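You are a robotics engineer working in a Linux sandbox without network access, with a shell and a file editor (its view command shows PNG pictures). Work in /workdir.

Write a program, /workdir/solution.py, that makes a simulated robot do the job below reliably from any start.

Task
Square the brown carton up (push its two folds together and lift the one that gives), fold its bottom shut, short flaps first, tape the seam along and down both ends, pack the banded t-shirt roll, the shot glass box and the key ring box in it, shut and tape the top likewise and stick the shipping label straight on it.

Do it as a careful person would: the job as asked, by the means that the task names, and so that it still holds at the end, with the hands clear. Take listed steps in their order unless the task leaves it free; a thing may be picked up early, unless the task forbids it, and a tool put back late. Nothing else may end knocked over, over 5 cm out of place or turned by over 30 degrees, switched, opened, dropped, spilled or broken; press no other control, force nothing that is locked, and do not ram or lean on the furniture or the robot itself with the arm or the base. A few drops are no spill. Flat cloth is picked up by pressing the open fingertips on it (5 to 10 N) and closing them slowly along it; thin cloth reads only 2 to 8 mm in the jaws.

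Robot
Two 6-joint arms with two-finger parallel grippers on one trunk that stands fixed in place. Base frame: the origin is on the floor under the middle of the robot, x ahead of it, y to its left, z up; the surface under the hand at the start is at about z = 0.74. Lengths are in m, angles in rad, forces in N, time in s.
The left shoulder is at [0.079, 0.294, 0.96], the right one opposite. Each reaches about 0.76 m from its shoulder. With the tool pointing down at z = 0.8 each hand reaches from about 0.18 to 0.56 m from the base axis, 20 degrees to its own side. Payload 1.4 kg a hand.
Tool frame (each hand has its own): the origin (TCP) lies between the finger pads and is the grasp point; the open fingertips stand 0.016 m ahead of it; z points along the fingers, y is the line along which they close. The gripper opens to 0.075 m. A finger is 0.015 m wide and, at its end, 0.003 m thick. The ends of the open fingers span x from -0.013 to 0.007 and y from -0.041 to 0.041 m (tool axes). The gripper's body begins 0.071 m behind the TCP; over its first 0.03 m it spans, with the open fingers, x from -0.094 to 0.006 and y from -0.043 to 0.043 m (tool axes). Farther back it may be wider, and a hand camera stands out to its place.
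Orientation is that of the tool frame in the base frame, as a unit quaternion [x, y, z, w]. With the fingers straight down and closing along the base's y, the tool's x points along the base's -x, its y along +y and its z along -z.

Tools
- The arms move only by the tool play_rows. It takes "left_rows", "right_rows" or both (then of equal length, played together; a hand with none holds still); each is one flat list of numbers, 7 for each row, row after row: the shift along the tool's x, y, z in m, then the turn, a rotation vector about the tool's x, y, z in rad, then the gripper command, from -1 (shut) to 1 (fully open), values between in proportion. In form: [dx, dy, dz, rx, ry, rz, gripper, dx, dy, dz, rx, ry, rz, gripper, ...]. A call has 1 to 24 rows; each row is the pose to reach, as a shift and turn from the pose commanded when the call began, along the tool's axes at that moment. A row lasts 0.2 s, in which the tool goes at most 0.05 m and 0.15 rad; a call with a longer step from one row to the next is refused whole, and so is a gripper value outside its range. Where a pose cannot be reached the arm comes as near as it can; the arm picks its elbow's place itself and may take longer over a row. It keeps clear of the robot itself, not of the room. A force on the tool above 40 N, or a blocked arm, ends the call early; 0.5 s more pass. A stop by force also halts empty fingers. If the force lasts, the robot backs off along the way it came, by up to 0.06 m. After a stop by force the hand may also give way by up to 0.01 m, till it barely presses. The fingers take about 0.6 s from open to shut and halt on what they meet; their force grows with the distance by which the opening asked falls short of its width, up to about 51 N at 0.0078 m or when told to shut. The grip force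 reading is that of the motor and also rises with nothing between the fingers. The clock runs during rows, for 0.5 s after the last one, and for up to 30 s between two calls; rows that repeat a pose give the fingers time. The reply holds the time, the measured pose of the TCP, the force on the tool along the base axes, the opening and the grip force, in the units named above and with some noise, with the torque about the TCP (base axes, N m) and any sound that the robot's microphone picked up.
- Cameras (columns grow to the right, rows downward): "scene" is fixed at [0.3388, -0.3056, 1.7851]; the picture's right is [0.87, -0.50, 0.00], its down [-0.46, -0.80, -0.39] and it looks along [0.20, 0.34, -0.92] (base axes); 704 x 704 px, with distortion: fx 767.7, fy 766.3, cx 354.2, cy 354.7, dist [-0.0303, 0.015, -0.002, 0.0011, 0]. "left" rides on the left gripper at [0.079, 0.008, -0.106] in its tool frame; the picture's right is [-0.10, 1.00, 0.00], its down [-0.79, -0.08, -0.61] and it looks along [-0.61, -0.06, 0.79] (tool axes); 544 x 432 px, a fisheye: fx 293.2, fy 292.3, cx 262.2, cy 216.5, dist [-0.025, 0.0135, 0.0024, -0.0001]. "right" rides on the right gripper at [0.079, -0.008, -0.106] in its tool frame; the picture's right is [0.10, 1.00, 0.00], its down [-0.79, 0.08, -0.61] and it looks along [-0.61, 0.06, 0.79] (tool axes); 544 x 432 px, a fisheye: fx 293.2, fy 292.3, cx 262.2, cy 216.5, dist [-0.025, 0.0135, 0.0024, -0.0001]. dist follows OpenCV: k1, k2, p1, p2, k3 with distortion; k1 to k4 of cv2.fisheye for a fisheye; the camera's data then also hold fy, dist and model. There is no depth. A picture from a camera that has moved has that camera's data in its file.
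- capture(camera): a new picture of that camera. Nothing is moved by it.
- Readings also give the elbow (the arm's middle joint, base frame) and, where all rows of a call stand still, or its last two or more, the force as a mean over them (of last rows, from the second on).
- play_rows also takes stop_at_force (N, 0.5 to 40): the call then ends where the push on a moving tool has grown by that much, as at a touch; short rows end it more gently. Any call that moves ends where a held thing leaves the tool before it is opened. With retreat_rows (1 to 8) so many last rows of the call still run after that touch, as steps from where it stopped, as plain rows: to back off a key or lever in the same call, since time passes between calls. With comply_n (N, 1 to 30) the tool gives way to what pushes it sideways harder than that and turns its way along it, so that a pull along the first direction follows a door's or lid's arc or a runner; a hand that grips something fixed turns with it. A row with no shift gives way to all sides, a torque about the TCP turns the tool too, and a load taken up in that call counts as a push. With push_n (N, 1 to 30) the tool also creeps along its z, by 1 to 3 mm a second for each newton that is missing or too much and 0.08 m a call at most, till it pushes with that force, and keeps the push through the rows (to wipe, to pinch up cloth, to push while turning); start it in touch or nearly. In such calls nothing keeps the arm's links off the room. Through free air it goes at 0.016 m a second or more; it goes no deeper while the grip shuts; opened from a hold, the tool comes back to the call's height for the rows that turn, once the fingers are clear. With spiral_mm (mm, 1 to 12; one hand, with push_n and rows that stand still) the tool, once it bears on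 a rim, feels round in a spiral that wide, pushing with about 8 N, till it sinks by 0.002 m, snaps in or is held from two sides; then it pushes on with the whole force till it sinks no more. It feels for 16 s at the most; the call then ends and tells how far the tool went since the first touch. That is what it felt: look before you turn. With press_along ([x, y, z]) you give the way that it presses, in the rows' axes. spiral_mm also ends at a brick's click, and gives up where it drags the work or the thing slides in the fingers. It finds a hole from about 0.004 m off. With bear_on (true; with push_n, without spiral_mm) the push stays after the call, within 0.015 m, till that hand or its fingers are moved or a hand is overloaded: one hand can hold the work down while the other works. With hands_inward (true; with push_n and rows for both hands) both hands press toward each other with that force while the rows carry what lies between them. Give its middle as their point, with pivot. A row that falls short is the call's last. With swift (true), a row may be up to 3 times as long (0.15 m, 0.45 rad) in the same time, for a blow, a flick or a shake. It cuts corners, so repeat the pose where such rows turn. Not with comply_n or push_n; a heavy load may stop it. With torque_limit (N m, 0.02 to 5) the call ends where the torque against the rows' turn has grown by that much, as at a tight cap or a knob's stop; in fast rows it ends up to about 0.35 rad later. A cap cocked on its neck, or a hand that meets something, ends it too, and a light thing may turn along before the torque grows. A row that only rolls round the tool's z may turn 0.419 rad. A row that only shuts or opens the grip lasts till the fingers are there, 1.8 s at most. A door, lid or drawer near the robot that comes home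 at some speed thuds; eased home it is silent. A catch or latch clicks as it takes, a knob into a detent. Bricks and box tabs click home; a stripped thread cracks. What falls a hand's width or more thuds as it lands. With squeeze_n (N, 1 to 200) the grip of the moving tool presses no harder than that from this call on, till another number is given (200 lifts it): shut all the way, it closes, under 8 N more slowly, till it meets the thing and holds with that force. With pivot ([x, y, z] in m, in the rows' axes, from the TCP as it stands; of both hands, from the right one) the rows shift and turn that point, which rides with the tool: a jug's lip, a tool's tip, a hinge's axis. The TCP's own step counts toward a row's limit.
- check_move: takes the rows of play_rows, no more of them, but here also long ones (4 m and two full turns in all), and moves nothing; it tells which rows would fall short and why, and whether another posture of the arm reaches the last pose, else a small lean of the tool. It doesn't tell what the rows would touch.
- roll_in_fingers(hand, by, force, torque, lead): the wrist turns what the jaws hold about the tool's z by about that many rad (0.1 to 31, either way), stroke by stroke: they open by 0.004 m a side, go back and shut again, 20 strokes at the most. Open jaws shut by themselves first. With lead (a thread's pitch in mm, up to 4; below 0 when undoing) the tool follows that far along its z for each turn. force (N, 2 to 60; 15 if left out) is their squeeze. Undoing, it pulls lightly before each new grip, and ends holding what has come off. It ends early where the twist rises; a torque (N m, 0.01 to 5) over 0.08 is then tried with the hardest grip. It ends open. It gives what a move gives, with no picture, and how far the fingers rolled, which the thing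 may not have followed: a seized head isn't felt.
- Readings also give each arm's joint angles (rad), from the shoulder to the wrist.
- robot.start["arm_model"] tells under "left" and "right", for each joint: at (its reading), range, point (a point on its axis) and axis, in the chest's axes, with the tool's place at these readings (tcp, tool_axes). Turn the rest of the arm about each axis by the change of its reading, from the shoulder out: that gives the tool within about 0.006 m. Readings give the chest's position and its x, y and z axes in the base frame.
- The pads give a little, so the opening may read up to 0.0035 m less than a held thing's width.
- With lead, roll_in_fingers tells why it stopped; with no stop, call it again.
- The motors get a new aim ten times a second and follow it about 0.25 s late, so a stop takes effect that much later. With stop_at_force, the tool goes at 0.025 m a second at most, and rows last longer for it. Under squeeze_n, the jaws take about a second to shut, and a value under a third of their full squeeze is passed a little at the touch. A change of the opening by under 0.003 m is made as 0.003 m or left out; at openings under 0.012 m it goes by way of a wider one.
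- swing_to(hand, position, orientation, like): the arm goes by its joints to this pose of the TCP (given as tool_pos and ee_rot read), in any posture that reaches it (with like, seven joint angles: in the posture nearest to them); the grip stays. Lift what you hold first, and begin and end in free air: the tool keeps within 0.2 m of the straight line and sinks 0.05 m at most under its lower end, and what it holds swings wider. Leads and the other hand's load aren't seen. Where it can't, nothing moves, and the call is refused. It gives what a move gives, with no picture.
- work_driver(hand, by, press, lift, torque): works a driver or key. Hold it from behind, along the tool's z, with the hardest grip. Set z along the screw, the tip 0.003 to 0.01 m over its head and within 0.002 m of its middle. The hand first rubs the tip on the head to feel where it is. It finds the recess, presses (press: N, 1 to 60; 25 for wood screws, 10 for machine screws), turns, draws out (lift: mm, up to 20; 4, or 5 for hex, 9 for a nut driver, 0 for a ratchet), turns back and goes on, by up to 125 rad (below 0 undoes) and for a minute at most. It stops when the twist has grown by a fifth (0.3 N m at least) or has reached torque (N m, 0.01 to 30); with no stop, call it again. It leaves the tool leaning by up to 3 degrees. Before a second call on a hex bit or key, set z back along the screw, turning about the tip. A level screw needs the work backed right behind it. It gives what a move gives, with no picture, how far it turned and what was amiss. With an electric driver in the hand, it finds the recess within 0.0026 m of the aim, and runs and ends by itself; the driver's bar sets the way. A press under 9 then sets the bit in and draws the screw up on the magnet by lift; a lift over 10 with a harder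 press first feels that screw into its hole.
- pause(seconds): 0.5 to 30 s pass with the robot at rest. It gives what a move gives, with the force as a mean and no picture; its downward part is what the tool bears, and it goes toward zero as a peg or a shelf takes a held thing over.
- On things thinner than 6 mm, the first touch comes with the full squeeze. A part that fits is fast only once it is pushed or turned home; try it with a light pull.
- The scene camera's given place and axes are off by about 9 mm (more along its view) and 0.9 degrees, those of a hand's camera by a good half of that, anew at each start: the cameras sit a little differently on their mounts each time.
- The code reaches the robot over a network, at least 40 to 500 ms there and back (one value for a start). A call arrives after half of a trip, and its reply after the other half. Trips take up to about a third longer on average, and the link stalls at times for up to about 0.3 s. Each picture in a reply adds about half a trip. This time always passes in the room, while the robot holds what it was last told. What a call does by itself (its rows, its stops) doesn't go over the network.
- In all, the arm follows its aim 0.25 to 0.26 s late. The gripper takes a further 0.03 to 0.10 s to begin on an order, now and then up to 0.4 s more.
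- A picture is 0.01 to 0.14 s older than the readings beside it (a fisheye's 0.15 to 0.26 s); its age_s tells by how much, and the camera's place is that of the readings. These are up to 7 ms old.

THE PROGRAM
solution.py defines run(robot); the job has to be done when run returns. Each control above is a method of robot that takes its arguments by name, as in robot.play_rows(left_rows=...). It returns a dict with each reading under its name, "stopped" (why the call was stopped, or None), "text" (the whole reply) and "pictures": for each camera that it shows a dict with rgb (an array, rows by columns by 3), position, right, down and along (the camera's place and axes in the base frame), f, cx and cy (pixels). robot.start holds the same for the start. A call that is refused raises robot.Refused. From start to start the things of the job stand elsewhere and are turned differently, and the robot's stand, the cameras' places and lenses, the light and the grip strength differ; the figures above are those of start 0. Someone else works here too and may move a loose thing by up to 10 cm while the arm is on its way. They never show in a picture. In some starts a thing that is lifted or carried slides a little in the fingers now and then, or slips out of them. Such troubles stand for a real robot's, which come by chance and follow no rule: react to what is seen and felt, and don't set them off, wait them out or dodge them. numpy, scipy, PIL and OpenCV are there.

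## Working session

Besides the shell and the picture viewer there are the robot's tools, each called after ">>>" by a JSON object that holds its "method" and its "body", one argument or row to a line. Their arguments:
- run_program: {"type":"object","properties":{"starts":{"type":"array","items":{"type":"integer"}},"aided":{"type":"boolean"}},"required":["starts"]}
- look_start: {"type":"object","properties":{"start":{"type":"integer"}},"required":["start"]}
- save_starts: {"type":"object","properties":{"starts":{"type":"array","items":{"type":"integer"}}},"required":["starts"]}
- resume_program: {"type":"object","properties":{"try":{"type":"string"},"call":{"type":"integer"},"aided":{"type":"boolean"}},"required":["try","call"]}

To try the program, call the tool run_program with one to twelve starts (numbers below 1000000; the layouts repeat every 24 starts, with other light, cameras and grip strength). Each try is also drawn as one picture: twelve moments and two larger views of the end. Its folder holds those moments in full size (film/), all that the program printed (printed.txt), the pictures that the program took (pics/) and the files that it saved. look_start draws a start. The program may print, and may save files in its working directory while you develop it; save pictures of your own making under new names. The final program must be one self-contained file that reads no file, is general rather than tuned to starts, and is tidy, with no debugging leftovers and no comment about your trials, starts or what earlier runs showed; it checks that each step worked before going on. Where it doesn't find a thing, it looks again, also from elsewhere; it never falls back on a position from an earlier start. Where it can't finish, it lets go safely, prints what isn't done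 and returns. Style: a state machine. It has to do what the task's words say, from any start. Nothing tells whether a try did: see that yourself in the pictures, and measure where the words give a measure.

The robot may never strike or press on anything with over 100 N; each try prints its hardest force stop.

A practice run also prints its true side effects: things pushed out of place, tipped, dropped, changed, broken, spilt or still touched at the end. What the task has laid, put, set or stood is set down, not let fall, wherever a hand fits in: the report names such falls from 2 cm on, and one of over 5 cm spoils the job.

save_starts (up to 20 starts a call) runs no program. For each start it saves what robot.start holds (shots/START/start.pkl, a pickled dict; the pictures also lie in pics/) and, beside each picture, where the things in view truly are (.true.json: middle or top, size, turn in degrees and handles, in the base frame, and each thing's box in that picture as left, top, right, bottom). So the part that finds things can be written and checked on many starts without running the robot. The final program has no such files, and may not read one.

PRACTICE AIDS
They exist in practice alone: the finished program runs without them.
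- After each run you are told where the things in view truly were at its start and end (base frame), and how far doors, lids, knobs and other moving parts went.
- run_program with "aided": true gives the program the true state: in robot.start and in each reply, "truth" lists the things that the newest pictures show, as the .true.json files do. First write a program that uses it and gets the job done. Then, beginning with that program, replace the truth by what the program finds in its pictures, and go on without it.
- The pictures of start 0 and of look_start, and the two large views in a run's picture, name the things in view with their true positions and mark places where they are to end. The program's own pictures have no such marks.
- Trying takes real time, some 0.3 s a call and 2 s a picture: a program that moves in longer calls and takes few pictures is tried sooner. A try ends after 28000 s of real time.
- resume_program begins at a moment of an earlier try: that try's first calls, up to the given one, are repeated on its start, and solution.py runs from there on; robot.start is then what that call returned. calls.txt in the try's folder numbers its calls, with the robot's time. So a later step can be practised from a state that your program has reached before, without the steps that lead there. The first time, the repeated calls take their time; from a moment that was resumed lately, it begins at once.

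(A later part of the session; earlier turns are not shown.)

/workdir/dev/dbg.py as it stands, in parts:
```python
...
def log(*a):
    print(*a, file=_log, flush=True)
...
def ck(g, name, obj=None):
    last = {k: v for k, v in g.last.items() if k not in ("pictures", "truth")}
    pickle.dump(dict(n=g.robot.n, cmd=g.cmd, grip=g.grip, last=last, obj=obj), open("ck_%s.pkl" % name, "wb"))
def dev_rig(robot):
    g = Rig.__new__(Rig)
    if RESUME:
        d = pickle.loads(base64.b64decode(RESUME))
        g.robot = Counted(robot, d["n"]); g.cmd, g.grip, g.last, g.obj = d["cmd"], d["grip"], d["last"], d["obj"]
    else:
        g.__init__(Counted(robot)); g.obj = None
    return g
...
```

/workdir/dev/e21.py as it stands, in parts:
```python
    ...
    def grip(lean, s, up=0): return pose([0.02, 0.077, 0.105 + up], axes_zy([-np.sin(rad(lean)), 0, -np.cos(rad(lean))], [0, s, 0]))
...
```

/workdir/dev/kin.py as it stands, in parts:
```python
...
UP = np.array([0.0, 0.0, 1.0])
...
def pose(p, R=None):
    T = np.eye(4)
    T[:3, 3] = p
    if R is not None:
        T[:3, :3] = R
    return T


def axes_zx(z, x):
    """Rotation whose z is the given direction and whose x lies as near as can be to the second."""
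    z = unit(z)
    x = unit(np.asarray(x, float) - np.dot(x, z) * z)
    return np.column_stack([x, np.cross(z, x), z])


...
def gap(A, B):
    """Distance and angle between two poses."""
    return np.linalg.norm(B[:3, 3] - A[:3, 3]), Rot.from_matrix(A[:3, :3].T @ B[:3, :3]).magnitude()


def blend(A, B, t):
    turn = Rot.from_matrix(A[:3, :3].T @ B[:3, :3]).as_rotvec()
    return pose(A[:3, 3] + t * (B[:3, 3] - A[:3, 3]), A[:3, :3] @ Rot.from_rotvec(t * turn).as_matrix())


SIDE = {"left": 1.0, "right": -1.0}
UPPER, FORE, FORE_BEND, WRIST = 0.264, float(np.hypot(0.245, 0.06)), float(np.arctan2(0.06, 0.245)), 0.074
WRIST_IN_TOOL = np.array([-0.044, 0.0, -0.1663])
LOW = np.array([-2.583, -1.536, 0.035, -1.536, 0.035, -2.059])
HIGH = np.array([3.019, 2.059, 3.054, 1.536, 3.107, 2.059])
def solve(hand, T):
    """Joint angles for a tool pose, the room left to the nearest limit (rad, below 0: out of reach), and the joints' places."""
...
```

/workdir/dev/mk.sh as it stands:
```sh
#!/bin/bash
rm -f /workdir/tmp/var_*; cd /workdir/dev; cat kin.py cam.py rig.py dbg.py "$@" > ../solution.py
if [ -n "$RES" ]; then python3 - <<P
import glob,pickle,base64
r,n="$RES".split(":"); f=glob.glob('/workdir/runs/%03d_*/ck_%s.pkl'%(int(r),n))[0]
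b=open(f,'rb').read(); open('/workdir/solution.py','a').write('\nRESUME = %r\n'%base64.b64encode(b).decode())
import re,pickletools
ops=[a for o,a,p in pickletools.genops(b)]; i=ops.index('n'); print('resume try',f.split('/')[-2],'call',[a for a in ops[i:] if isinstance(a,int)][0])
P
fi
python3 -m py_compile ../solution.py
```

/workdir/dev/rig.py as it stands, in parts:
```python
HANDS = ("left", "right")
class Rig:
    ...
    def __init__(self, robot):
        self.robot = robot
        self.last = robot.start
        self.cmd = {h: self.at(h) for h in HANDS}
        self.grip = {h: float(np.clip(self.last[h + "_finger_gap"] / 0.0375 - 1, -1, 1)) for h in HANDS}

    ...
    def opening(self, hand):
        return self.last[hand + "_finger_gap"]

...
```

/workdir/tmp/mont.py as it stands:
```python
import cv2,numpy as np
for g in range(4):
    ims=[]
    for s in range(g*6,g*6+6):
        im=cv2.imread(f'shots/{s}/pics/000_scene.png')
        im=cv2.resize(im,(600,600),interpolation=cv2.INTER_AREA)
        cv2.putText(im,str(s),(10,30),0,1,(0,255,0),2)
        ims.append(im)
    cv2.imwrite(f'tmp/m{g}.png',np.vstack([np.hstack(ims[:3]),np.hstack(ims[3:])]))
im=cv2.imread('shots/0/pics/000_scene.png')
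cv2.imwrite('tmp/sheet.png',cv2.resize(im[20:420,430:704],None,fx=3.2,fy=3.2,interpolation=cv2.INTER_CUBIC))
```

```bash
cd /workdir && for f in 9 11 14 18 19 20 21 22; do echo "### e$f"; cat dev/e$f.py; done; cat dev/crop.py dev/mont.py dev/off.py
```

```text
### e9
def flat_pose(g, tag=""):
    """frame on the table: origin under the front/right crease's middle, x toward the top end, y toward the left fold"""
    t = tr(g, tag)["inside"]; a = np.radians(t["yaw"] + 90); R = rot(UP, a)
    return pose(np.array([t["top"][0], t["top"][1], 0.74]) + R @ [0.044, -0.105, 0], R)
def finger(p, R, gap):
    y = np.sign(-R[2, 1]) * gap / 2
    return pose(np.array(p) - R @ [0, y, 0.016], R)
def park(g, hand, t, spot, yaw):
    best = None
    for flip in (0, np.pi):
        for lean in (0, 0.3, -0.3, 0.6, -0.6):
            H = pose([0, 0, -0.002], rot(UP, flip) @ rot([0, 1, 0], lean) @ axes_zx([0, 0, -1], [-1, 0, 0]))
            A = pose([*t["centre"][:2], max(t["centre"][2], 0.763)], rot(UP, np.radians(t["yaw"]))) @ H
            for f2 in (0, np.pi):
                B = pose([*spot, A[2, 3] + 0.002], rot(UP, yaw + f2)) @ H
                r = min(0.4, *(solve(hand, moved(T, [0, 0, dz]))[1] for T in (A, B, blend(A, B, 0.5)) for dz in (0, 0.08))) - 0.2 * abs(lean) - 0.02 * gap(A, B)[1]
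                if best is None or r > best[0]: best = (r, A, B)
    r, A, B = best; up = [0, 0, 0.08]
    g.go(**{hand: [moved(A, [0, 0, 0.14]), moved(A, up), A]}, jaws={hand: 0.075})
    g.go(jaws={hand: 0}, hold=5, squeeze_n=15); log("held", g.opening(hand))
    g.go(**{hand: [moved(A, up), moved(B, up), B]}); g.go(jaws={hand: 0.075}, hold=3, squeeze_n=200); g.go(**{hand: moved(B, [0, 0, 0.14])})
def prepare(g):
    T = truth(g.last)
    park(g, "right", T["key ring box"], [0.25, -0.42], 0); park(g, "right", T["shot glass box"], [0.25, -0.34], 0); park(g, "left", T["banded t-shirt roll"], [0.27, 0.385], 0)
    C = flat_pose(g); D = pose([0.41, 0.01, 0.74])
    RL = axes_zx([0.1, -0.2, -1], [-1, 0, 0]); RR = axes_zx([0.1, 0.3, -1], [-1, 0, 0])
    def hands(C, h): return dict(left=C @ tip([0, 0.16, h], RL), right=C @ tip([0, -0.08, h], RR))
    g.go(**hands(C, 0.1), jaws={"left": 0, "right": 0}); g.go(**hands(C, 0.025)); g.go(**hands(C, 0.0), step=0.008); s1(g, "press")
    g.go(**hands(D, 0.0), step=0.01); s1(g, "drag")
    g.go(left=moved(g.at("left"), [0, 0, 0.004]), right=moved(g.at("right"), [0, 0, 0.004])); g.go(**hands(D, 0.08))
    C = flat_pose(g); log(C[:3, 3]); ck(g, "std", C)
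    return C
def run(robot):
    g = dev_rig(robot)
    C = g.obj if RESUME else prepare(g)
    W = 0.05
    RL = axes_zx([0.42, 0, -1], [0, 1, 0]); RR = axes_zx([0.0, 1.4, -1], [-1, 0, 0])
    L = C @ tip([-0.125 - 0.015, 0.125, 0.0], RL); R = C @ finger([-0.01, -0.15 - 0.02, 0.002], RR, W)
    g.go(left=[moved(L, [0, 0, 0.06]), moved(L, [0, 0, 0.02])], right=[moved(R, [0, 0, 0.08]), moved(R, [0, 0, 0.02])], jaws={"right": W})
    g.go(left=moved(L, [0, 0, -0.010]), right=R, step=0.01); s1(g, "table")
    L[2, 3] = g.at("left")[2, 3] + 0.006
    g.go(left=moved(L, [0, 0, 0.004])); s1(g, "hover"); g.go(left=moved(L, [0.023, 0, 0]), step=0.005); s1(g, "slid")
    g.go(left=moved(L, [0.023, 0, -0.03]), step=0.005); s1(g, "pin")
    C = flat_pose(g)
    def arc(a, r, z=0.0):
        a = np.radians(a)
        return C @ finger([-0.01, -r * np.cos(a) - 0.002 * np.sin(a), 0.001 + z + r * np.sin(a)], RR, W)
    g.go(right=arc(0, 0.138), step=0.005); s1(g, "under"); ck(g, "a", C)
    g.go(right=[arc(a, 0.138 - 0.0004 * a) for a in range(2, 21, 2)]); s1(g); tr(g, "20")
    g.go(right=[arc(a, 0.13) for a in range(22, 66, 3)]); s1(g); tr(g, "65")
    g.go(right=[arc(a, 0.13) for a in range(60, 19, -5)]); s1(g); C = flat_pose(g, "20"); ck(g, "b", C)
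    RF = axes_zx([0, -0.55, -1], [0, -1, 0.])
    F = C @ tip([0, 0.21 + 0.025, 0.01], RF)
    g.go(left=[moved(g.at("left"), [-0.01, 0, 0.03]), moved(g.at("left"), [-0.04, 0.04, 0.08])]); log("fold", solve("left", F)[:2])
    C = flat_pose(g, "free")
    F = C @ tip([0, 0.21 + 0.025, 0.01], axes_zx([0, -0.5, -1], [-1, 0, 0.]))
    g.go(left=[moved(F, [-0.1, 0.03, 0.1]), moved(F, [0, 0.02, 0.06]), moved(F, [0, 0, -0.008])]); g.go(left=moved(F, [0, -0.022, -0.008]), step=0.01); s1(g, "stop"); ck(g, "c", C)
    g.go(right=[arc(a, 0.125) for a in range(25, 116, 5)]); s1(g); tr(g, "115"); ck(g, "d", C)
    g.go(left=[moved(F, [0, 0.04, 0.02]), moved(F, [-0.1, 0.12, 0.12])]); tr(g, "left off")
    g.go(right=[arc(a, 0.125, -0.01) for a in range(120, 161, 5)]); s1(g); tr(g, "160")
    g.go(right=[arc(a, 0.13) for a in range(155, 59, -5)]); s1(g); tr(g, "back")
### e11
def finger(p, R, gap):
    y = np.sign(-R[2, 1]) * gap / 2
    return pose(np.array(p) - R @ [0, y, 0.016], R)
def clamp(F, p, out, gam=33):
    """both hands at the short walls of frame F (y to the left wall), pitch p"""
    p, gam = np.radians(p), np.radians(gam); d = np.array([np.cos(p), 0, -np.sin(p)]); r = {}
    for h in HANDS:
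        n = np.array([0, -SIDE[h], 0]); R = axes_zx(n * np.cos(gam) + d * np.sin(gam), d)
        r[h] = F @ pose(-n * (0.1085 + out) - R @ [0.007, 0, 0.016], R)
    return r
def both(seq): return {h: [s[h] for s in seq] for h in HANDS}
def level(K):
    return pose(K[:3, 3], rot(UP, np.arctan2(K[1, 0], K[0, 0]) - np.pi / 2))
def run(robot):
    g = dev_rig(robot); C = g.obj
    W = 0.05; RR = axes_zx([0.0, 1.4, -1], [-1, 0, 0])
    def arc(a, r, z=0.0):
        a = np.radians(a)
        return C @ finger([0.0, -r * np.cos(a) - 0.002 * np.sin(a), 0.001 + z + r * np.sin(a)], RR, W)
    g.go(right=[arc(a, 0.128) for a in range(25, 144, 4)], hold=5); s1(g); tr(g, "135")
    g.go(right=[arc(a, 0.132) for a in range(135, 44, -5)]); tr(g, "   back")
    g.go(left=[moved(g.at("left"), [-0.01, 0, 0.02]), moved(g.at("left"), [-0.04, 0.1, 0.1])]); K = kp(g, "free"); ck(g, "sq", K)
    F = level(K); p0 = 28
    pre = clamp(moved(F, [0, 0, 0.05]), p0, 0.08)
    g.go(left=moved(g.at("left"), [0.03, 0.1, 0.03]), jaws={"left": 0.075, "right": 0.075})
    g.go(**both([pre, clamp(F, p0, 0.03)])); g.go(**clamp(F, p0, -0.02), step=0.01); s1(g, "clamped"); kp(g)
    E = pose([0.35, 0.03, 0.865]); seq = []
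    for t in np.linspace(0, 1, 9):
        M = blend(F, E, t); M[2, 3] = max(M[2, 3] + 0.012, 0.905 - 0.06 * max(0, 1 - 4 * t) ** 2 - 0.02 * max(0, 4 * t - 3) ** 2); seq.append(clamp(M, p0 + 90 * t, -0.02))
    g.go(**both(seq[:5]), turn=0.08); s1(g, "mid"); kp(g); g.go(**both(seq[5:]), turn=0.08); s1(g, "end"); kp(g)
    g.go(**clamp(moved(E, [0, 0, -0.005]), p0 + 90, -0.02), step=0.01); s1(g, "down"); kp(g)
    g.go(**clamp(E, p0 + 90, 0.03), step=0.012); K = kp(g, "stands"); ck(g, "up", K)
### e14
def clamp(F, p, out, gam=29):
    """both hands at the short walls of frame F (y to the left wall), pitch p"""
    p, gam = np.radians(p), np.radians(gam); d = np.array([np.cos(p), 0, -np.sin(p)]); r = {}
    for h in HANDS:
        n = np.array([0, -SIDE[h], 0]); R = axes_zx(n * np.cos(gam) + d * np.sin(gam), d)
        r[h] = F @ pose(-n * (0.1085 + out) - R @ [-0.013, 0, 0.016], R)
    return r
def both(seq): return {h: [s[h] for s in seq] for h in HANDS}
def level(K):
    return pose(K[:3, 3], rot(UP, np.arctan2(K[1, 0], K[0, 0]) - np.pi / 2))
def flip(g, F, E, p0=32, P=-0.03, top=0.91):
    g.go(**clamp(F, p0, 0.025)); s1(g, "pre")
    g.go(**clamp(moved(F, [-0.008, 0, 0]), p0, P), step=0.01); s1(g, "clamped"); kp(g)
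    seq = []
    for t in np.linspace(0, 1, 9):
        M = blend(F, E, t); M[2, 3] = max(M[2, 3] + 0.03, top - 0.05 * max(0, 1 - 4 * t) ** 2 - 0.02 * max(0, 4 * t - 3) ** 2); seq.append(clamp(M, p0 + 90 * t, P))
    g.go(**both(seq[:5]), turn=0.08); s1(g, "mid"); kp(g); g.go(**both(seq[5:]), turn=0.08); s1(g, "end"); kp(g)
    g.go(**clamp(moved(E, [0, 0, -0.003]), p0 + 90, P), step=0.01); s1(g, "down"); kp(g)
    g.go(**clamp(E, p0 + 90, 0.03), step=0.012); return kp(g, "stands")
def run(robot):
    g = dev_rig(robot); K = g.obj
    F = level(K); D = pose([0.48, 0.02, 0.818])
    g.go(left=moved(g.at("left"), [0.03, 0.1, 0.03]), jaws={"left": 0.075, "right": 0.075})
    g.go(**both([clamp(moved(F, [0, 0, 0.06]), 45, 0.05, 42), clamp(F, 35, 0.025, 40)])); s1(g, "pre")
    g.go(**clamp(F, 35, -0.015, 40), step=0.01); g.go(**clamp(D, 35, -0.015, 36), step=0.02); g.go(**clamp(D, 35, 0.025, 36), step=0.02)
    K = kp(g, "centred"); ck(g, "mid", K)
    K = flip(g, level(K), pose([0.32, 0.02, 0.865])); ck(g, "up", K)
### e18
def level(K):
    return pose(K[:3, 3], rot(UP, np.arctan2(K[1, 0], K[0, 0]) - np.pi / 2))
def both(seq): return {h: [s[h] for s in seq] for h in HANDS}
GRIP = pose([-0.044, 0.0, 0], rot(UP, np.radians(-35)) @ axes_zx([1, 0, 0], [0, 1, 0]))
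def hold(H, p): return H @ pose([0, 0, 0], rot([0, 1, 0], np.radians(p))) @ GRIP
def stand(g, K, E):
    H = level(K) @ pose([-0.051, 0, 0.0767])
    g.go(left=[hold(moved(H, [-0.07, 0.03, 0.05]), 40), hold(moved(H, [-0.06, 0, 0]), 17)], jaws={"left": 0.075}); s1(g, "pre")
    g.go(left=hold(H, 17), step=0.015)
    g.go(jaws={"left": 0}, hold=4); log(g.opening("left")); kp(g, "shut")
    T = E @ pose([0.0767, 0, 0.051])
    g.go(left=hold(moved(H, [0, 0, 0.07]), 20)); kp(g, "lift")
    g.go(left=[hold(moved(blend(H, T, 0.6), [-0.03, 0, 0.09]), 60), hold(moved(T, [0, 0, 0.035]), 96)], turn=0.09); s1(g, "hang"); kp(g)
    g.go(left=hold(moved(T, [0, 0, 0.002]), 96), step=0.012); s1(g, "down"); kp(g)
    g.go(jaws={"left": 0.04}, hold=3); g.go(left=moved(g.cmd["left"], [-0.0, 0.03, 0.065])); return kp(g, "stands")
def push(F, half, hz, a, r, lean=25):
    """fingertips on both flaps of a pair (hinges at y=+-half) folded by a degrees"""
    a = np.radians(a); o = {}
    for h in HANDS:
        s = SIDE[h]; R = axes_zx([0, -s * np.sin(np.radians(lean)), -np.cos(np.radians(lean))], [0, s, 0])
        o[h] = F @ tip([0, s * (half - r * np.sin(a) + 0.01 * np.cos(a)), hz + r * np.cos(a) + 0.004 * np.sin(a)], R)
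    return o
def run(robot):
    g = dev_rig(robot); K = kp(g)
    g.go(**{h: [moved(g.cmd[h], [-0.02, 0, 0]), moved(g.cmd[h], [-0.02, SIDE[h] * 0.08, 0.05])] for h in HANDS})
    g.go(right=pose([0.3, -0.3, 0.95], axes_zx([0, 0, -1], [-1, 0, 0])), left=hold(pose([0.35, 0.2, 0.97]), 50)); K = kp(g)
    K = stand(g, K, pose([0.35, 0.03, 0.865])); ck(g, "up", K)
    F = level(K); P = lambda a, r=0.055: push(F, 0.107, 0.047, a, r, 35)
    pre = {h: moved(T, [0, SIDE[h] * 0.02, 0.06]) for h, T in P(-10).items()}
    g.go(**both([pre, P(-25)]), jaws={"left": 0, "right": 0}); s1(g, "pre")
    for a0, a1 in ((-20, 45), (50, 90), (95, 135)):
        g.go(**both([P(a) for a in range(a0, a1 + 1, 5)])); s1(g, a1); kp(g)
    g.go(**both([P(a) for a in range(130, 39, -10)])); kp(g, "off"); ck(g, "short", K)
### e19
def flapframe(T, name):
    """origin on the hinge's middle, x outward, z up"""
    t = T[name]; K = ktruth(T); a = np.array(t["axis"]); a[2] = 0; o = unit(np.cross(a, UP))
    if o @ (np.array(t["pivot"]) - K[:3, 3]) < 0: o = -o
    return pose(t["pivot"], axes_zx(UP, o))
DOWN = axes_zx([0, 0, -1], [1, 0, 0])
def plough(g, h, name, deep=0.035):
    g.picture("scene"); F = flapframe(truth(g.seen), name); P = lambda d, z: F @ tip([-d, 0, z], DOWN)
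    g.go(**{h: [P(-0.025, 0.12), P(-0.025, 0.065)]}, jaws={h: 0.075})
    for d, z in ((-0.02, 0.04), (-0.005, 0.03), (0.015, 0.028), (0.04, 0.015), (0.042, -0.005), (0.042, -deep)):
        g.go(**{h: P(d, z)}, step=0.008); s1(g, (d, z)); kp(g, "    ")
    g.go(**{h: [P(0.04, 0.12), P(-0.1, 0.14)]}); kp(g, "off")
def run(robot):
    g = dev_rig(robot); K = g.obj
    g.go(left=pose([0.33, 0.3, 1.0], axes_zx([0, 0, -1], [-1, 1, 0])))
    plough(g, "right", "right bottom flap"); ck(g, "one")
    g.go(right=pose([0.3, -0.3, 1.0], axes_zx([0, 0, -1], [-1, -1, 0])))
    plough(g, "left", "left bottom flap"); ck(g, "short")
### e20
def level(K):
    return pose(K[:3, 3], rot(UP, np.arctan2(K[1, 0], K[0, 0]) - np.pi / 2))
def both(seq): return {h: [s[h] for s in seq] for h in HANDS}
def push(F, half, hz, a, r, lean=35, fwd=0):
    """fingertips on both flaps of a pair (hinges at y=+-half) folded by a degrees"""
    a = np.radians(a); o = {}
    for h in HANDS:
        s = SIDE[h]; R = axes_zx([fwd, -s * np.sin(np.radians(lean)), -np.cos(np.radians(lean))], [0, s, 0])
        o[h] = F @ tip([0, s * (half - r * np.sin(a) + 0.012 * np.cos(a)), hz + r * np.cos(a) + 0.004 * np.sin(a)], R)
    return o
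def run(robot):
    g = dev_rig(robot); K = kp(g)
    F = level(K); P = lambda a, r=0.052: push(F, 0.107, 0.047, a, r, 35)
    pre = {h: moved(T, [0, SIDE[h] * 0.04, 0.04]) for h, T in P(-10).items()}
    g.go(**both([pre, P(0)]), jaws={"left": 0.075, "right": 0.075}); s1(g, "pre")
    for a0, a1 in ((5, 50), (55, 90), (95, 120)):
        g.go(**both([P(a) for a in range(a0, a1 + 1, 5)])); s1(g, a1); kp(g)
    g.go(**both([P(a) for a in range(110, 59, -10)])); kp(g, "off"); ck(g, "s120", K)
    g.go(**both([P(a) for a in range(70, 151, 5)])); s1(g, 150); kp(g)
    g.go(**both([P(a) for a in range(140, 59, -10)])); K = kp(g, "off"); ck(g, "short", K)
### e21
import itertools
def run(robot):
    g = dev_rig(robot); F = seam(g.obj); S = pose([0.42, -0.03, 0.866], rot(UP, rad(55)))
    g.go(**{h: moved(g.cmd[h], [0, SIDE[h] * 0.08, 0.06]) for h in HANDS})
    def grip(lean, s, up=0): return pose([0.02, 0.077, 0.105 + up], axes_zy([-np.sin(rad(lean)), 0, -np.cos(rad(lean))], [0, s, 0]))
    p = pick("left", lambda *p: [F @ grip(*p, 0.05), F @ grip(*p), S @ grip(*p), S @ grip(*p, 0.05)], itertools.product((0, 15, 30), (1, -1)))
    g.go(left=[F @ grip(*p, 0.05), F @ grip(*p)], jaws={"left": 0.05}); g.go(jaws={"left": 0}, hold=4)
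    g.go(left=S @ grip(*p, 0.004), turn=0.08, step=0.02); g.go(jaws={"left": 0.04}, hold=3); g.go(left=S @ grip(*p, 0.05)); F = seam(kp(g, "turned")); ck(g, "turned", F)
    def push(h, a, lean, side, roll, r=0.05):
        s = SIDE[h]; a = rad(a)
        R = axes_zx([side, -s * lean, -1], heading(roll))
        return F @ tip([0, s * (0.0767 - r * np.sin(a) + 0.012 * np.cos(a)), 0.051 + r * np.cos(a) + 0.004 * np.sin(a)], R)
    P = {}
    for h in HANDS:
        P[h] = pick(h, lambda *p: [moved(push(h, -20, *p), [0, 0, 0.04]), push(h, -20, *p), push(h, 120, *p)], itertools.product((0.7,), (-0.3, 0, 0.3, 0.6), range(0, 360, 90)))
    Q = lambda a: {h: push(h, a, *P[h]) for h in HANDS}
    g.go(**both([{h: moved(T, F[:3, 1] * SIDE[h] * 0.03 + [0, 0, 0.04]) for h, T in Q(-20).items()}, Q(-20)]), jaws={"left": 0, "right": 0}); s1(g, "pre")
    for a0, a1 in ((-15, 40), (45, 90), (95, 130)):
        g.go(**both([Q(a) for a in range(a0, a1 + 1, 5)])); s1(g, a1); kp(g)
    g.go(**both([Q(a) for a in range(120, 39, -10)])); F = seam(kp(g, "off")); ck(g, "long", F)
### e22
ROLLER = np.array([0.234, -0.033, 0.0])
def HGf(b, flip, x=0.04):
    return pose([x, 0, -0.004], axes_zx([np.sin(rad(b)), 0, -np.cos(rad(b))], [flip, 0, 0]))
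def run(robot):
    g = dev_rig(robot); F = g.obj
    def push(h, a, r=0.05):
        s = SIDE[h]; a = rad(a)
        R = axes_zx([0.5 if s > 0 else 0.8, -s * 0.45, -1], heading(180 - 45 * s))
        return F @ tip([0, s * (0.0767 - r * np.sin(a) + 0.012 * np.cos(a)), 0.051 + r * np.cos(a) + 0.004 * np.sin(a)], R)
    Q = lambda a: {h: push(h, a) for h in HANDS}
    g.go(**both([{h: moved(T, F[:3, 1] * SIDE[h] * 0.03 + [0, 0, 0.05]) for h, T in Q(-20).items()}, Q(-20)]), jaws={"left": 0, "right": 0}); s1(g, "pre"); kp(g)
    for a0, a1 in ((-15, 40), (45, 90), (95, 135)):
        g.go(**both([Q(a) for a in range(a0, a1 + 1, 5)])); s1(g, a1); kp(g)
    g.go(**both([Q(a) for a in range(120, 29, -10)])); g.go(**{h: moved(g.cmd[h], F[:3, 1] * SIDE[h] * 0.08 + [0, 0, 0.04]) for h in HANDS}); F = seam(kp(g, "off")); ck(g, "long", F)
    G = pose([0.465, 0.237, 0.769], rot(UP, rad(4))); G2 = pose([0.39, 0.235, 0.769], rot(UP, rad(68)))
    A, B = HGf(0, -1, 0.045), HGf(0, 1, 0.04); up = lambda T, z: moved(T, [0, 0, z])
    g.go(left=[up(G @ A, 0.15), up(G @ A, 0.05), G @ A], jaws={"left": 0.06}); g.go(jaws={"left": 0}, hold=5)
    g.go(left=[up(G @ A, 0.05), up(G2 @ A, 0.05), G2 @ A], step=0.02, turn=0.08); s1(g, "gun down"); g.go(jaws={"left": 0.06}, hold=3)
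    g.go(left=[up(G2 @ A, 0.08), up(turned(G2 @ A, UP, -1.6, G2[:3, 3]), 0.08), up(G2 @ B, 0.08)])
    g.picture("scene"); t = truth(g.seen).get("red tape gun"); log(t)
    g.go(left=G2 @ B); g.go(jaws={"left": 0}, hold=5); log(g.opening("left"))
    g.go(left=up(G2 @ B, 0.15), step=0.02); s1(g, "lifted"); g.picture("scene"); log(truth(g.seen).get("red tape gun")); ck(g, "gun", F)
#!/usr/bin/env python3
# crop.py x y z halfsize_m cols px files... : crops round a world point -> tmp/a.png
import sys
exec(open('/workdir/dev/off.py').read())
a=sys.argv[1:]; P=np.array(a[:3],float); hs=float(a[3]); cols=int(a[4]); px=int(a[5]); ims=[]
for f in a[6:]:
    c=loadcam(f)
    if c.fisheye: im=cv2.resize(c.rgb[::-1,::-1],(px,int(px*432/544)),interpolation=cv2.INTER_AREA); im=cv2.copyMakeBorder(im,0,px-im.shape[0],0,0,0)
    else:
        u=c.project(P); w=hs*c.f[0]/np.linalg.norm(P-c.T[:3,3]); s=px/(2*w)
        im=cv2.warpAffine(c.rgb,np.array([[s,0,-s*(u[0]-w)],[0,s,-s*(u[1]-w)]]),(px,px),flags=cv2.INTER_CUBIC)
    im=np.ascontiguousarray(im); cv2.putText(im,os.path.basename(f)[:-4],(5,14),0,0.45,(0,255,0),1); ims.append(im)
while len(ims)%cols: ims.append(np.zeros_like(ims[0]))
save('a',np.vstack([np.hstack(ims[k:k+cols]) for k in range(0,len(ims),cols)]),float(os.environ.get('GAMMA',0.75)))
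#!/usr/bin/env python3
# mont.py out cols scale files...
import sys,cv2,numpy as np,os
out,cols,sc=sys.argv[1],int(sys.argv[2]),float(sys.argv[3]); fs=sys.argv[4:]
ims=[]
for f in fs:
    im=cv2.imread(f); im=cv2.resize(im,None,fx=sc,fy=sc,interpolation=cv2.INTER_AREA if sc<1 else cv2.INTER_CUBIC)
    g=float(os.environ.get('GAMMA',1)); im=(255*(im/255.)**g).astype(np.uint8)
    cv2.putText(im,os.path.basename(f)[:-4],(5,16),0,0.5,(0,255,0),1); ims.append(im)
H=max(i.shape[0] for i in ims);W=max(i.shape[1] for i in ims)
ims=[cv2.copyMakeBorder(i,0,H-i.shape[0],0,W-i.shape[1],0) for i in ims]
while len(ims)%cols: ims.append(np.zeros_like(ims[0]))
cv2.imwrite('/workdir/tmp/'+out+'.png',np.vstack([np.hstack(ims[k:k+cols]) for k in range(0,len(ims),cols)]))
import sys,json,pickle,os
for _f in ('kin','cam'): exec(open(f'/workdir/dev/{_f}.py').read())
np.set_printoptions(precision=4, suppress=True, linewidth=200)
def loadcam(p):
    p=p.replace('.png',''); d=json.load(open(p+'.json')); d['rgb']=cv2.imread(p+'.png')[...,::-1]; return Cam(d)
def save(n,im,g=1): cv2.imwrite(f'/workdir/tmp/{n}.png',(255*(im[...,::-1]/255.)**g).astype(np.uint8))
def ortho(c,x0,x1,y0,y1,z,res):
    X,Y=np.meshgrid(np.arange(x1,x0,-res),np.arange(y1,y0,-res),indexing='ij')
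    return c.sample(np.stack([X,Y,np.full_like(X,z)],-1))
```

View /workdir/start0/pics/000_scene.png

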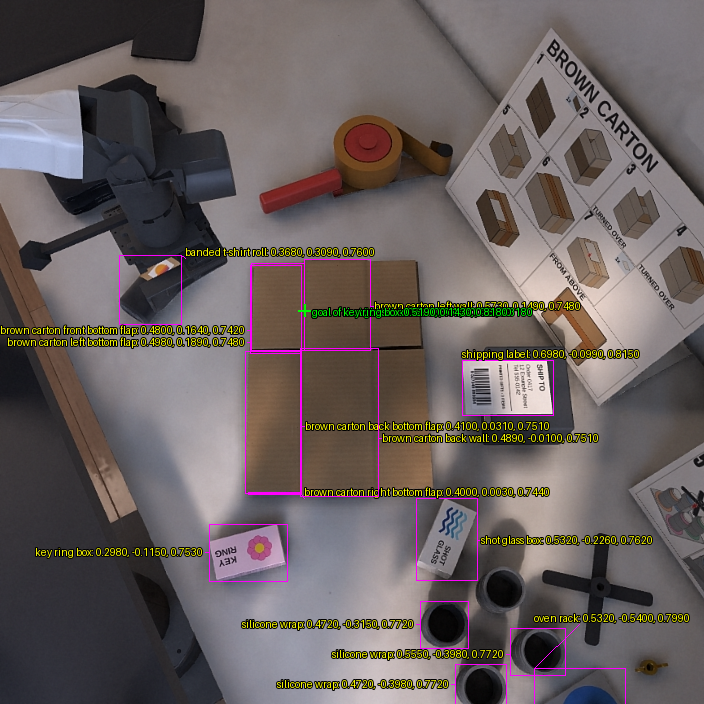

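```bash
cd /workdir && ls runs | tail -5; ls runs/037*/ runs/037*/pics runs/037*/film; python3 dev/mont.py a 2 1 $(ls runs/037*/pics/*scene.png | tail -2)
```

```text
034_start14
035_start14
036_start14
037_start14
038_start14
runs/037_start14/:
calls.txt
ck_long.pkl
ck_turned.pkl
film
film.png
log.txt
pics
printed.txt
solution.py

runs/037_start14/film:
00_195s.png
01_205s.png
02_216s.png
03_219s.png
04_232s.png
05_232s.png
06_232s.png
07_237s.png
08_239s.png
09_241s.png
10_242s.png
11_243s.png

runs/037_start14/pics:
159_scene.json
159_scene.png
167_scene.json
167_scene.png
170_scene.json
170_scene.png
172_scene.json
172_scene.png
174_scene.json
174_scene.png
176_scene.json
176_scene.png
```

View /workdir/tmp/a.png

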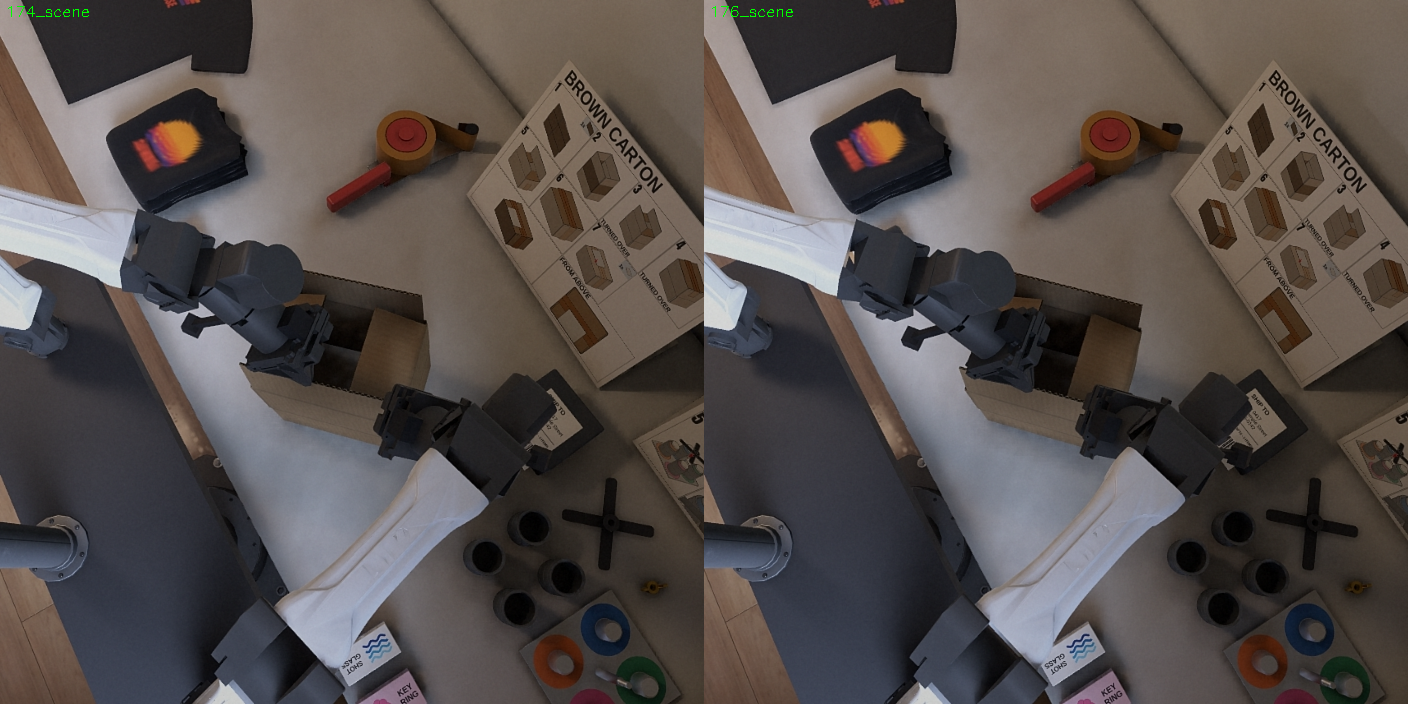

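```bash
cd /workdir && cat > dev/plan.py <<'E'
TABLE = 0.74


def forward(hand, q):
    """Tool poses and the places of shoulder, elbow, knuckle and wrist for rows of joint angles."""
    s = SIDE[hand]
    az, pitch = -s * q[..., 0:1], q[..., 1:4].sum(-1, keepdims=True) - np.pi / 2
    yaw, roll = s * (q[..., 4:5] - np.pi / 2), -s * q[..., 5:6]
    out = np.concatenate([np.cos(az), np.sin(az), 0 * az], -1)
    side = np.cross(UP, out)

    def raised(angle):
        return np.sin(angle) * out + np.cos(angle) * UP
    shoulder = np.array([0.06, 0.3 * s, 0.96]) + 0.02 * out
    elbow = shoulder + UPPER * raised(q[..., 1:2])
    knuckle = elbow + FORE * raised(q[..., 1:2] + q[..., 2:3] - FORE_BEND)
    wrist = knuckle + WRIST * raised(pitch + np.pi / 2)
    z = np.cos(yaw) * raised(pitch + np.pi / 2) + np.sin(yaw) * side
    x = -np.cos(roll) * raised(pitch) - np.sin(roll) * np.cross(z, raised(pitch))
    T = np.zeros(q.shape[:-1] + (4, 4))
    T[..., :3, :3] = np.stack([x, np.cross(z, x), z], -1)
    T[..., :3, 3] = wrist - T[..., :3, :3] @ WRIST_IN_TOOL
    T[..., 3, 3] = 1
    return T, (shoulder, elbow, knuckle, wrist)


def hand_balls(opening):
    """The gripper as balls (x, y, z, radius) in the tool's frame."""
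    w = opening / 2
    finger = np.array([[-0.003, w + 0.002, 0.006, 0.010], [-0.008, w + 0.004, -0.015, 0.014], [-0.028, w + 0.004, -0.018, 0.012],
                       [-0.012, w + 0.007, -0.045, 0.018], [-0.047, w + 0.007, -0.047, 0.018],
                       [-0.018, w + 0.007, -0.078, 0.024], [-0.070, w + 0.007, -0.078, 0.024]])
    body = [[-0.044, 0, -0.088, 0.042], [-0.044, 0, -0.125, 0.055], [0.035, 0, -0.118, 0.018], [0.085, 0, -0.11, 0.03]]
    return np.vstack([finger, finger * [1, -1, 1, 1], body])


def arm_balls(hand, q, tool):
    """Centres and radii of the balls that stand for an arm, with those of its tool last."""
    T, (shoulder, elbow, knuckle, wrist) = forward(hand, q)
    links = [(shoulder + elbow) / 2] + [elbow + t * (knuckle - elbow) for t in (0, 0.2, 0.4, 0.6, 0.8, 1)] + [wrist]
    held = tool[:, :3] @ np.swapaxes(T[..., :3, :3], -1, -2) + T[..., None, :3, 3]
    return np.concatenate([np.stack(links, -2), held], -2), np.concatenate([[0.05, 0.05, 0.04, 0.04, 0.04, 0.04, 0.06, 0.06], tool[:, 3]])


def box(T, low, high):
    """An obstacle that spans low to high in the frame T."""
    low, high = np.asarray(low, float), np.asarray(high, float)
    return T @ pose((low + high) / 2), np.abs(high - low) / 2


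STAND = [box(np.eye(4), [-0.3, -0.8, 0.5], [0.16, 0.8, 0.84]), box(np.eye(4), [-0.3, -0.2, 0.5], [0.06, 0.2, 1.5])]


def clearances(hand, q, tool, boxes, other=None):
    """Least distances (m) of an arm from the table, the stand, each box and the other arm's balls."""
    centres, radii = arm_balls(hand, q, tool)
    out = [(centres[..., 2] - radii).min(-1) - TABLE]
    shoulder = box(np.eye(4), [0, 0.24 * SIDE[hand], 0.8], [0.098, 0.36 * SIDE[hand], 1.0])
    for first, (T, half) in [(6, b) for b in STAND + [shoulder]] + [(0, b) for b in boxes]:
        d = np.abs((centres[..., first:, :] - T[:3, 3]) @ T[:3, :3]) - half
        out.append((np.linalg.norm(np.maximum(d, 0), axis=-1) + np.minimum(d.max(-1), 0) - radii[first:]).min(-1))
    if other is not None:
        square = (centres ** 2).sum(-1)[..., None] + (other[0] ** 2).sum(-1) - 2 * centres @ other[0].T
        out.append((np.sqrt(np.maximum(square, 0)) - radii[:, None] - other[1]).min((-1, -2)))
    return np.stack(out, -1)


def find_way(hand, start, goal, tool, boxes, other, margin=0.025):
    """Rows of joint angles that lead from start to goal round the obstacles, and how far they cut into the margin."""
    ends = np.array([solve(hand, T)[0] for T in (start, goal)])
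    tight = np.minimum(clearances(hand, ends, tool, boxes, other), margin)
    end_balls = arm_balls(hand, ends, tool)[0]
    t = np.linspace(0, 1, 12, endpoint=False)[:, None]

    def lay(vias):
        knots = [np.broadcast_to(ends[0], vias[:, 0].shape), *np.swapaxes(vias, 0, 1), np.broadcast_to(ends[1], vias[:, 0].shape)]
        return np.concatenate([a[:, None] + t * (b - a)[:, None] for a, b in zip(knots, knots[1:])] + [knots[-1][:, None]], 1)

    def judge(vias):
        q = lay(vias)
        centres = arm_balls(hand, q, tool)[0]
        away = [np.linalg.norm(centres - e, axis=-1).max(-1)[..., None] for e in end_balls]
        wanted = np.minimum(margin, np.minimum(*[c + 0.12 * d for c, d in zip(tight, away)]))
        cut = np.maximum(wanted - clearances(hand, q, tool, boxes, other), 0).max(-1)
        steps = np.linalg.norm(np.diff(centres, axis=1), axis=-1).max(-1)
        return steps.sum(1) + 2 * (steps ** 2).sum(1) + 60 * cut.max(1) + 10 * cut.sum(1), cut.max(1)

    best = np.array([[ends[0] + k / 4 * (ends[1] - ends[0]) for k in (1, 2, 3)]])
    cost, cut = judge(best)
    dice = np.random.default_rng(0)
    for k in range(60):
        if cut[0] < 0.002 and (k == 0 or k > 8):
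            break
        spread = dice.choice([0.03, 0.08, 0.2, 0.5], (48, 1, 1))
        noise = dice.normal(size=(48, 1, 6)) + dice.normal(size=(48, 3, 6))
        tries = np.clip(best + spread * noise * (dice.random((48, 3, 1)) < 0.6), LOW + 0.06, HIGH - 0.06)
        tries[..., 2] = np.maximum(tries[..., 2], 0.55)
        costs, cuts = judge(tries)
        i = int(np.argmin(costs))
        if costs[i] < cost[0]:
            best, cost, cut = tries[i:i + 1], costs[i:i + 1], cuts[i:i + 1]
    return lay(best)[0], float(cut[0])


def thinned(poses, step=0.04, turn=0.13):
    """The same way in as few rows as the limits of a row allow."""
    fine = [poses[0]]
    for A, B in zip(poses, poses[1:]):
        d, a = gap(A, B)
        n = int(5 * max(d / step, a / turn)) + 1
        fine += [blend(A, B, (i + 1) / n) for i in range(n)]
    rows = [fine[0]]
    for T, following in zip(fine[1:], fine[2:]):
        d, a = gap(rows[-1], following)
        if d > step or a > turn:
            rows.append(T)
    return rows[1:] + [fine[-1]]
E
cat >> dev/rig.py <<'E'

    def tool(self, hand):
        """The balls of a gripper, as it is told to stand, and of what it holds."""
        return np.vstack([hand_balls(max(self.opening(hand), (self.grip[hand] + 1) * 0.0375)), self.load[hand]])

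    def other_arm(self, hand):
        other = HANDS[hand == "left"]
        return arm_balls(other, solve(other, self.cmd[other])[0], self.tool(other))

    def travel(self, hand, goal, boxes, width=None, margin=0.025, **options):
        """Takes one hand to a pose through free air."""
        if width is not None:
            self.grip[hand] = float(np.clip(width / 0.0375 - 1, -1, 1))
        q, cut = find_way(hand, self.cmd[hand], goal, self.tool(hand), boxes, self.other_arm(hand), margin)
        if cut > 0.004: log("!!CUT", hand, round(cut, 3))
        if cut > 0.7 * margin:
            return "no free way"
        way = [self.cmd[hand], *forward(hand, q[1:-1])[0], goal]
        return self.rows({hand: thinned(way, **options)})
E
sed -i 's/^        self.last = robot.start$/        self.last = robot.start\n        self.load = {h: np.zeros((0, 4)) for h in HANDS}/' dev/rig.py
sed -i 's/cat kin.py cam.py rig.py/cat kin.py plan.py cam.py rig.py/' dev/mk.sh
sed -i "s/for _f in ('kin','cam')/for _f in ('kin','plan','cam')/" dev/off.py
python3 - <<'E'
import re
s=open('/workdir/dev/dbg.py').read()
s=s.replace('pickle.dump(dict(n=g.robot.n, cmd=g.cmd,','pickle.dump(dict(n=g.robot.n, load=g.load, cmd=g.cmd,')
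s=s.replace('d["last"], d["obj"]\n','d["last"], d["obj"]\n        g.load = d.get("load", {h: np.zeros((0, 4)) for h in HANDS})\n')
s+='''
class Abort(Exception): pass
def must(why):
    if why: log("ABORT", why[:150]); raise Abort(why)
'''
open('/workdir/dev/dbg.py','w').write(s)
E
cat > tmp/t1.py <<'E'
exec(open('/workdir/dev/off.py').read())
import time
rng=np.random.default_rng(0)
for h in ('left','right'):
    for k in range(3):
        q=rng.uniform(LOW+.3,HIGH-.3); q[0]*=.3; q[1]=abs(q[1])*.5; T=forward(h,q)[0]; print(np.abs(solve(h,T)[0]-q).max())
d=pickle.load(open('/workdir/runs/037_start14/ck_turned.pkl','rb')); F=d['obj']; cmd=d['cmd']; print(F,cmd)
B=[box(F,[-.11,-.08,-.13],[.11,.08,.125])]
goal=pose([.4,.3,.85],axes_zx([0,0,-1],[-1,0,0]))
o=arm_balls('right',solve('right',cmd['right'])[0],hand_balls(.075))
t=time.time(); q,c=find_way('left',cmd['left'],goal,hand_balls(.05),B,o); print(time.time()-t,c); P=forward('left',q)[0]; print(P[::3,:3,3]); print(len(thinned(list(P))))
E
python3 tmp/t1.py
```

```text
6.283185307179582
4.440892098500626e-16
4.440892098500626e-16
6.283185307179579
2.498001805406602e-16
4.440892098500626e-16
[[ 0.5788 -0.8155  0.      0.4176]
 [ 0.8155  0.5788  0.     -0.0368]
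 [ 0.      0.      1.      0.8663]
 [ 0.      0.      0.      1.    ]] {'left': array([[ 0.4968,  0.818 , -0.2899,  0.365 ],
       [ 0.7033, -0.5752, -0.4178,  0.0316],
       [-0.5085,  0.0037, -0.8611,  0.9971],
       [ 0.    ,  0.    ,  0.    ,  1.    ]]), 'right': array([[ 0.0441, -0.9985, -0.0309,  0.3582],
       [-0.818 , -0.0539,  0.5727, -0.1363],
       [-0.5736,  0.    , -0.8192,  1.0158],
       [ 0.    ,  0.    ,  0.    ,  1.    ]])}
0.34423828125 0.0
[[0.365  0.0316 0.9971]
 [0.372  0.04   1.0028]
 [0.3788 0.0485 1.0091]
 [0.3854 0.0571 1.0158]
 [0.3918 0.0656 1.0229]
 [0.3854 0.0934 1.025 ]
 [0.3768 0.1189 1.0271]
 [0.3667 0.1419 1.029 ]
 [0.3554 0.1623 1.0306]
 [0.37   0.1709 1.0179]
 [0.3839 0.1809 1.0055]
 [0.3968 0.1923 0.9932]
 [0.4087 0.2048 0.9812]
 [0.4124 0.2292 0.9473]
 [0.412  0.2534 0.9141]
 [0.4078 0.2771 0.8816]
 [0.4    0.3    0.85  ]]
20
```

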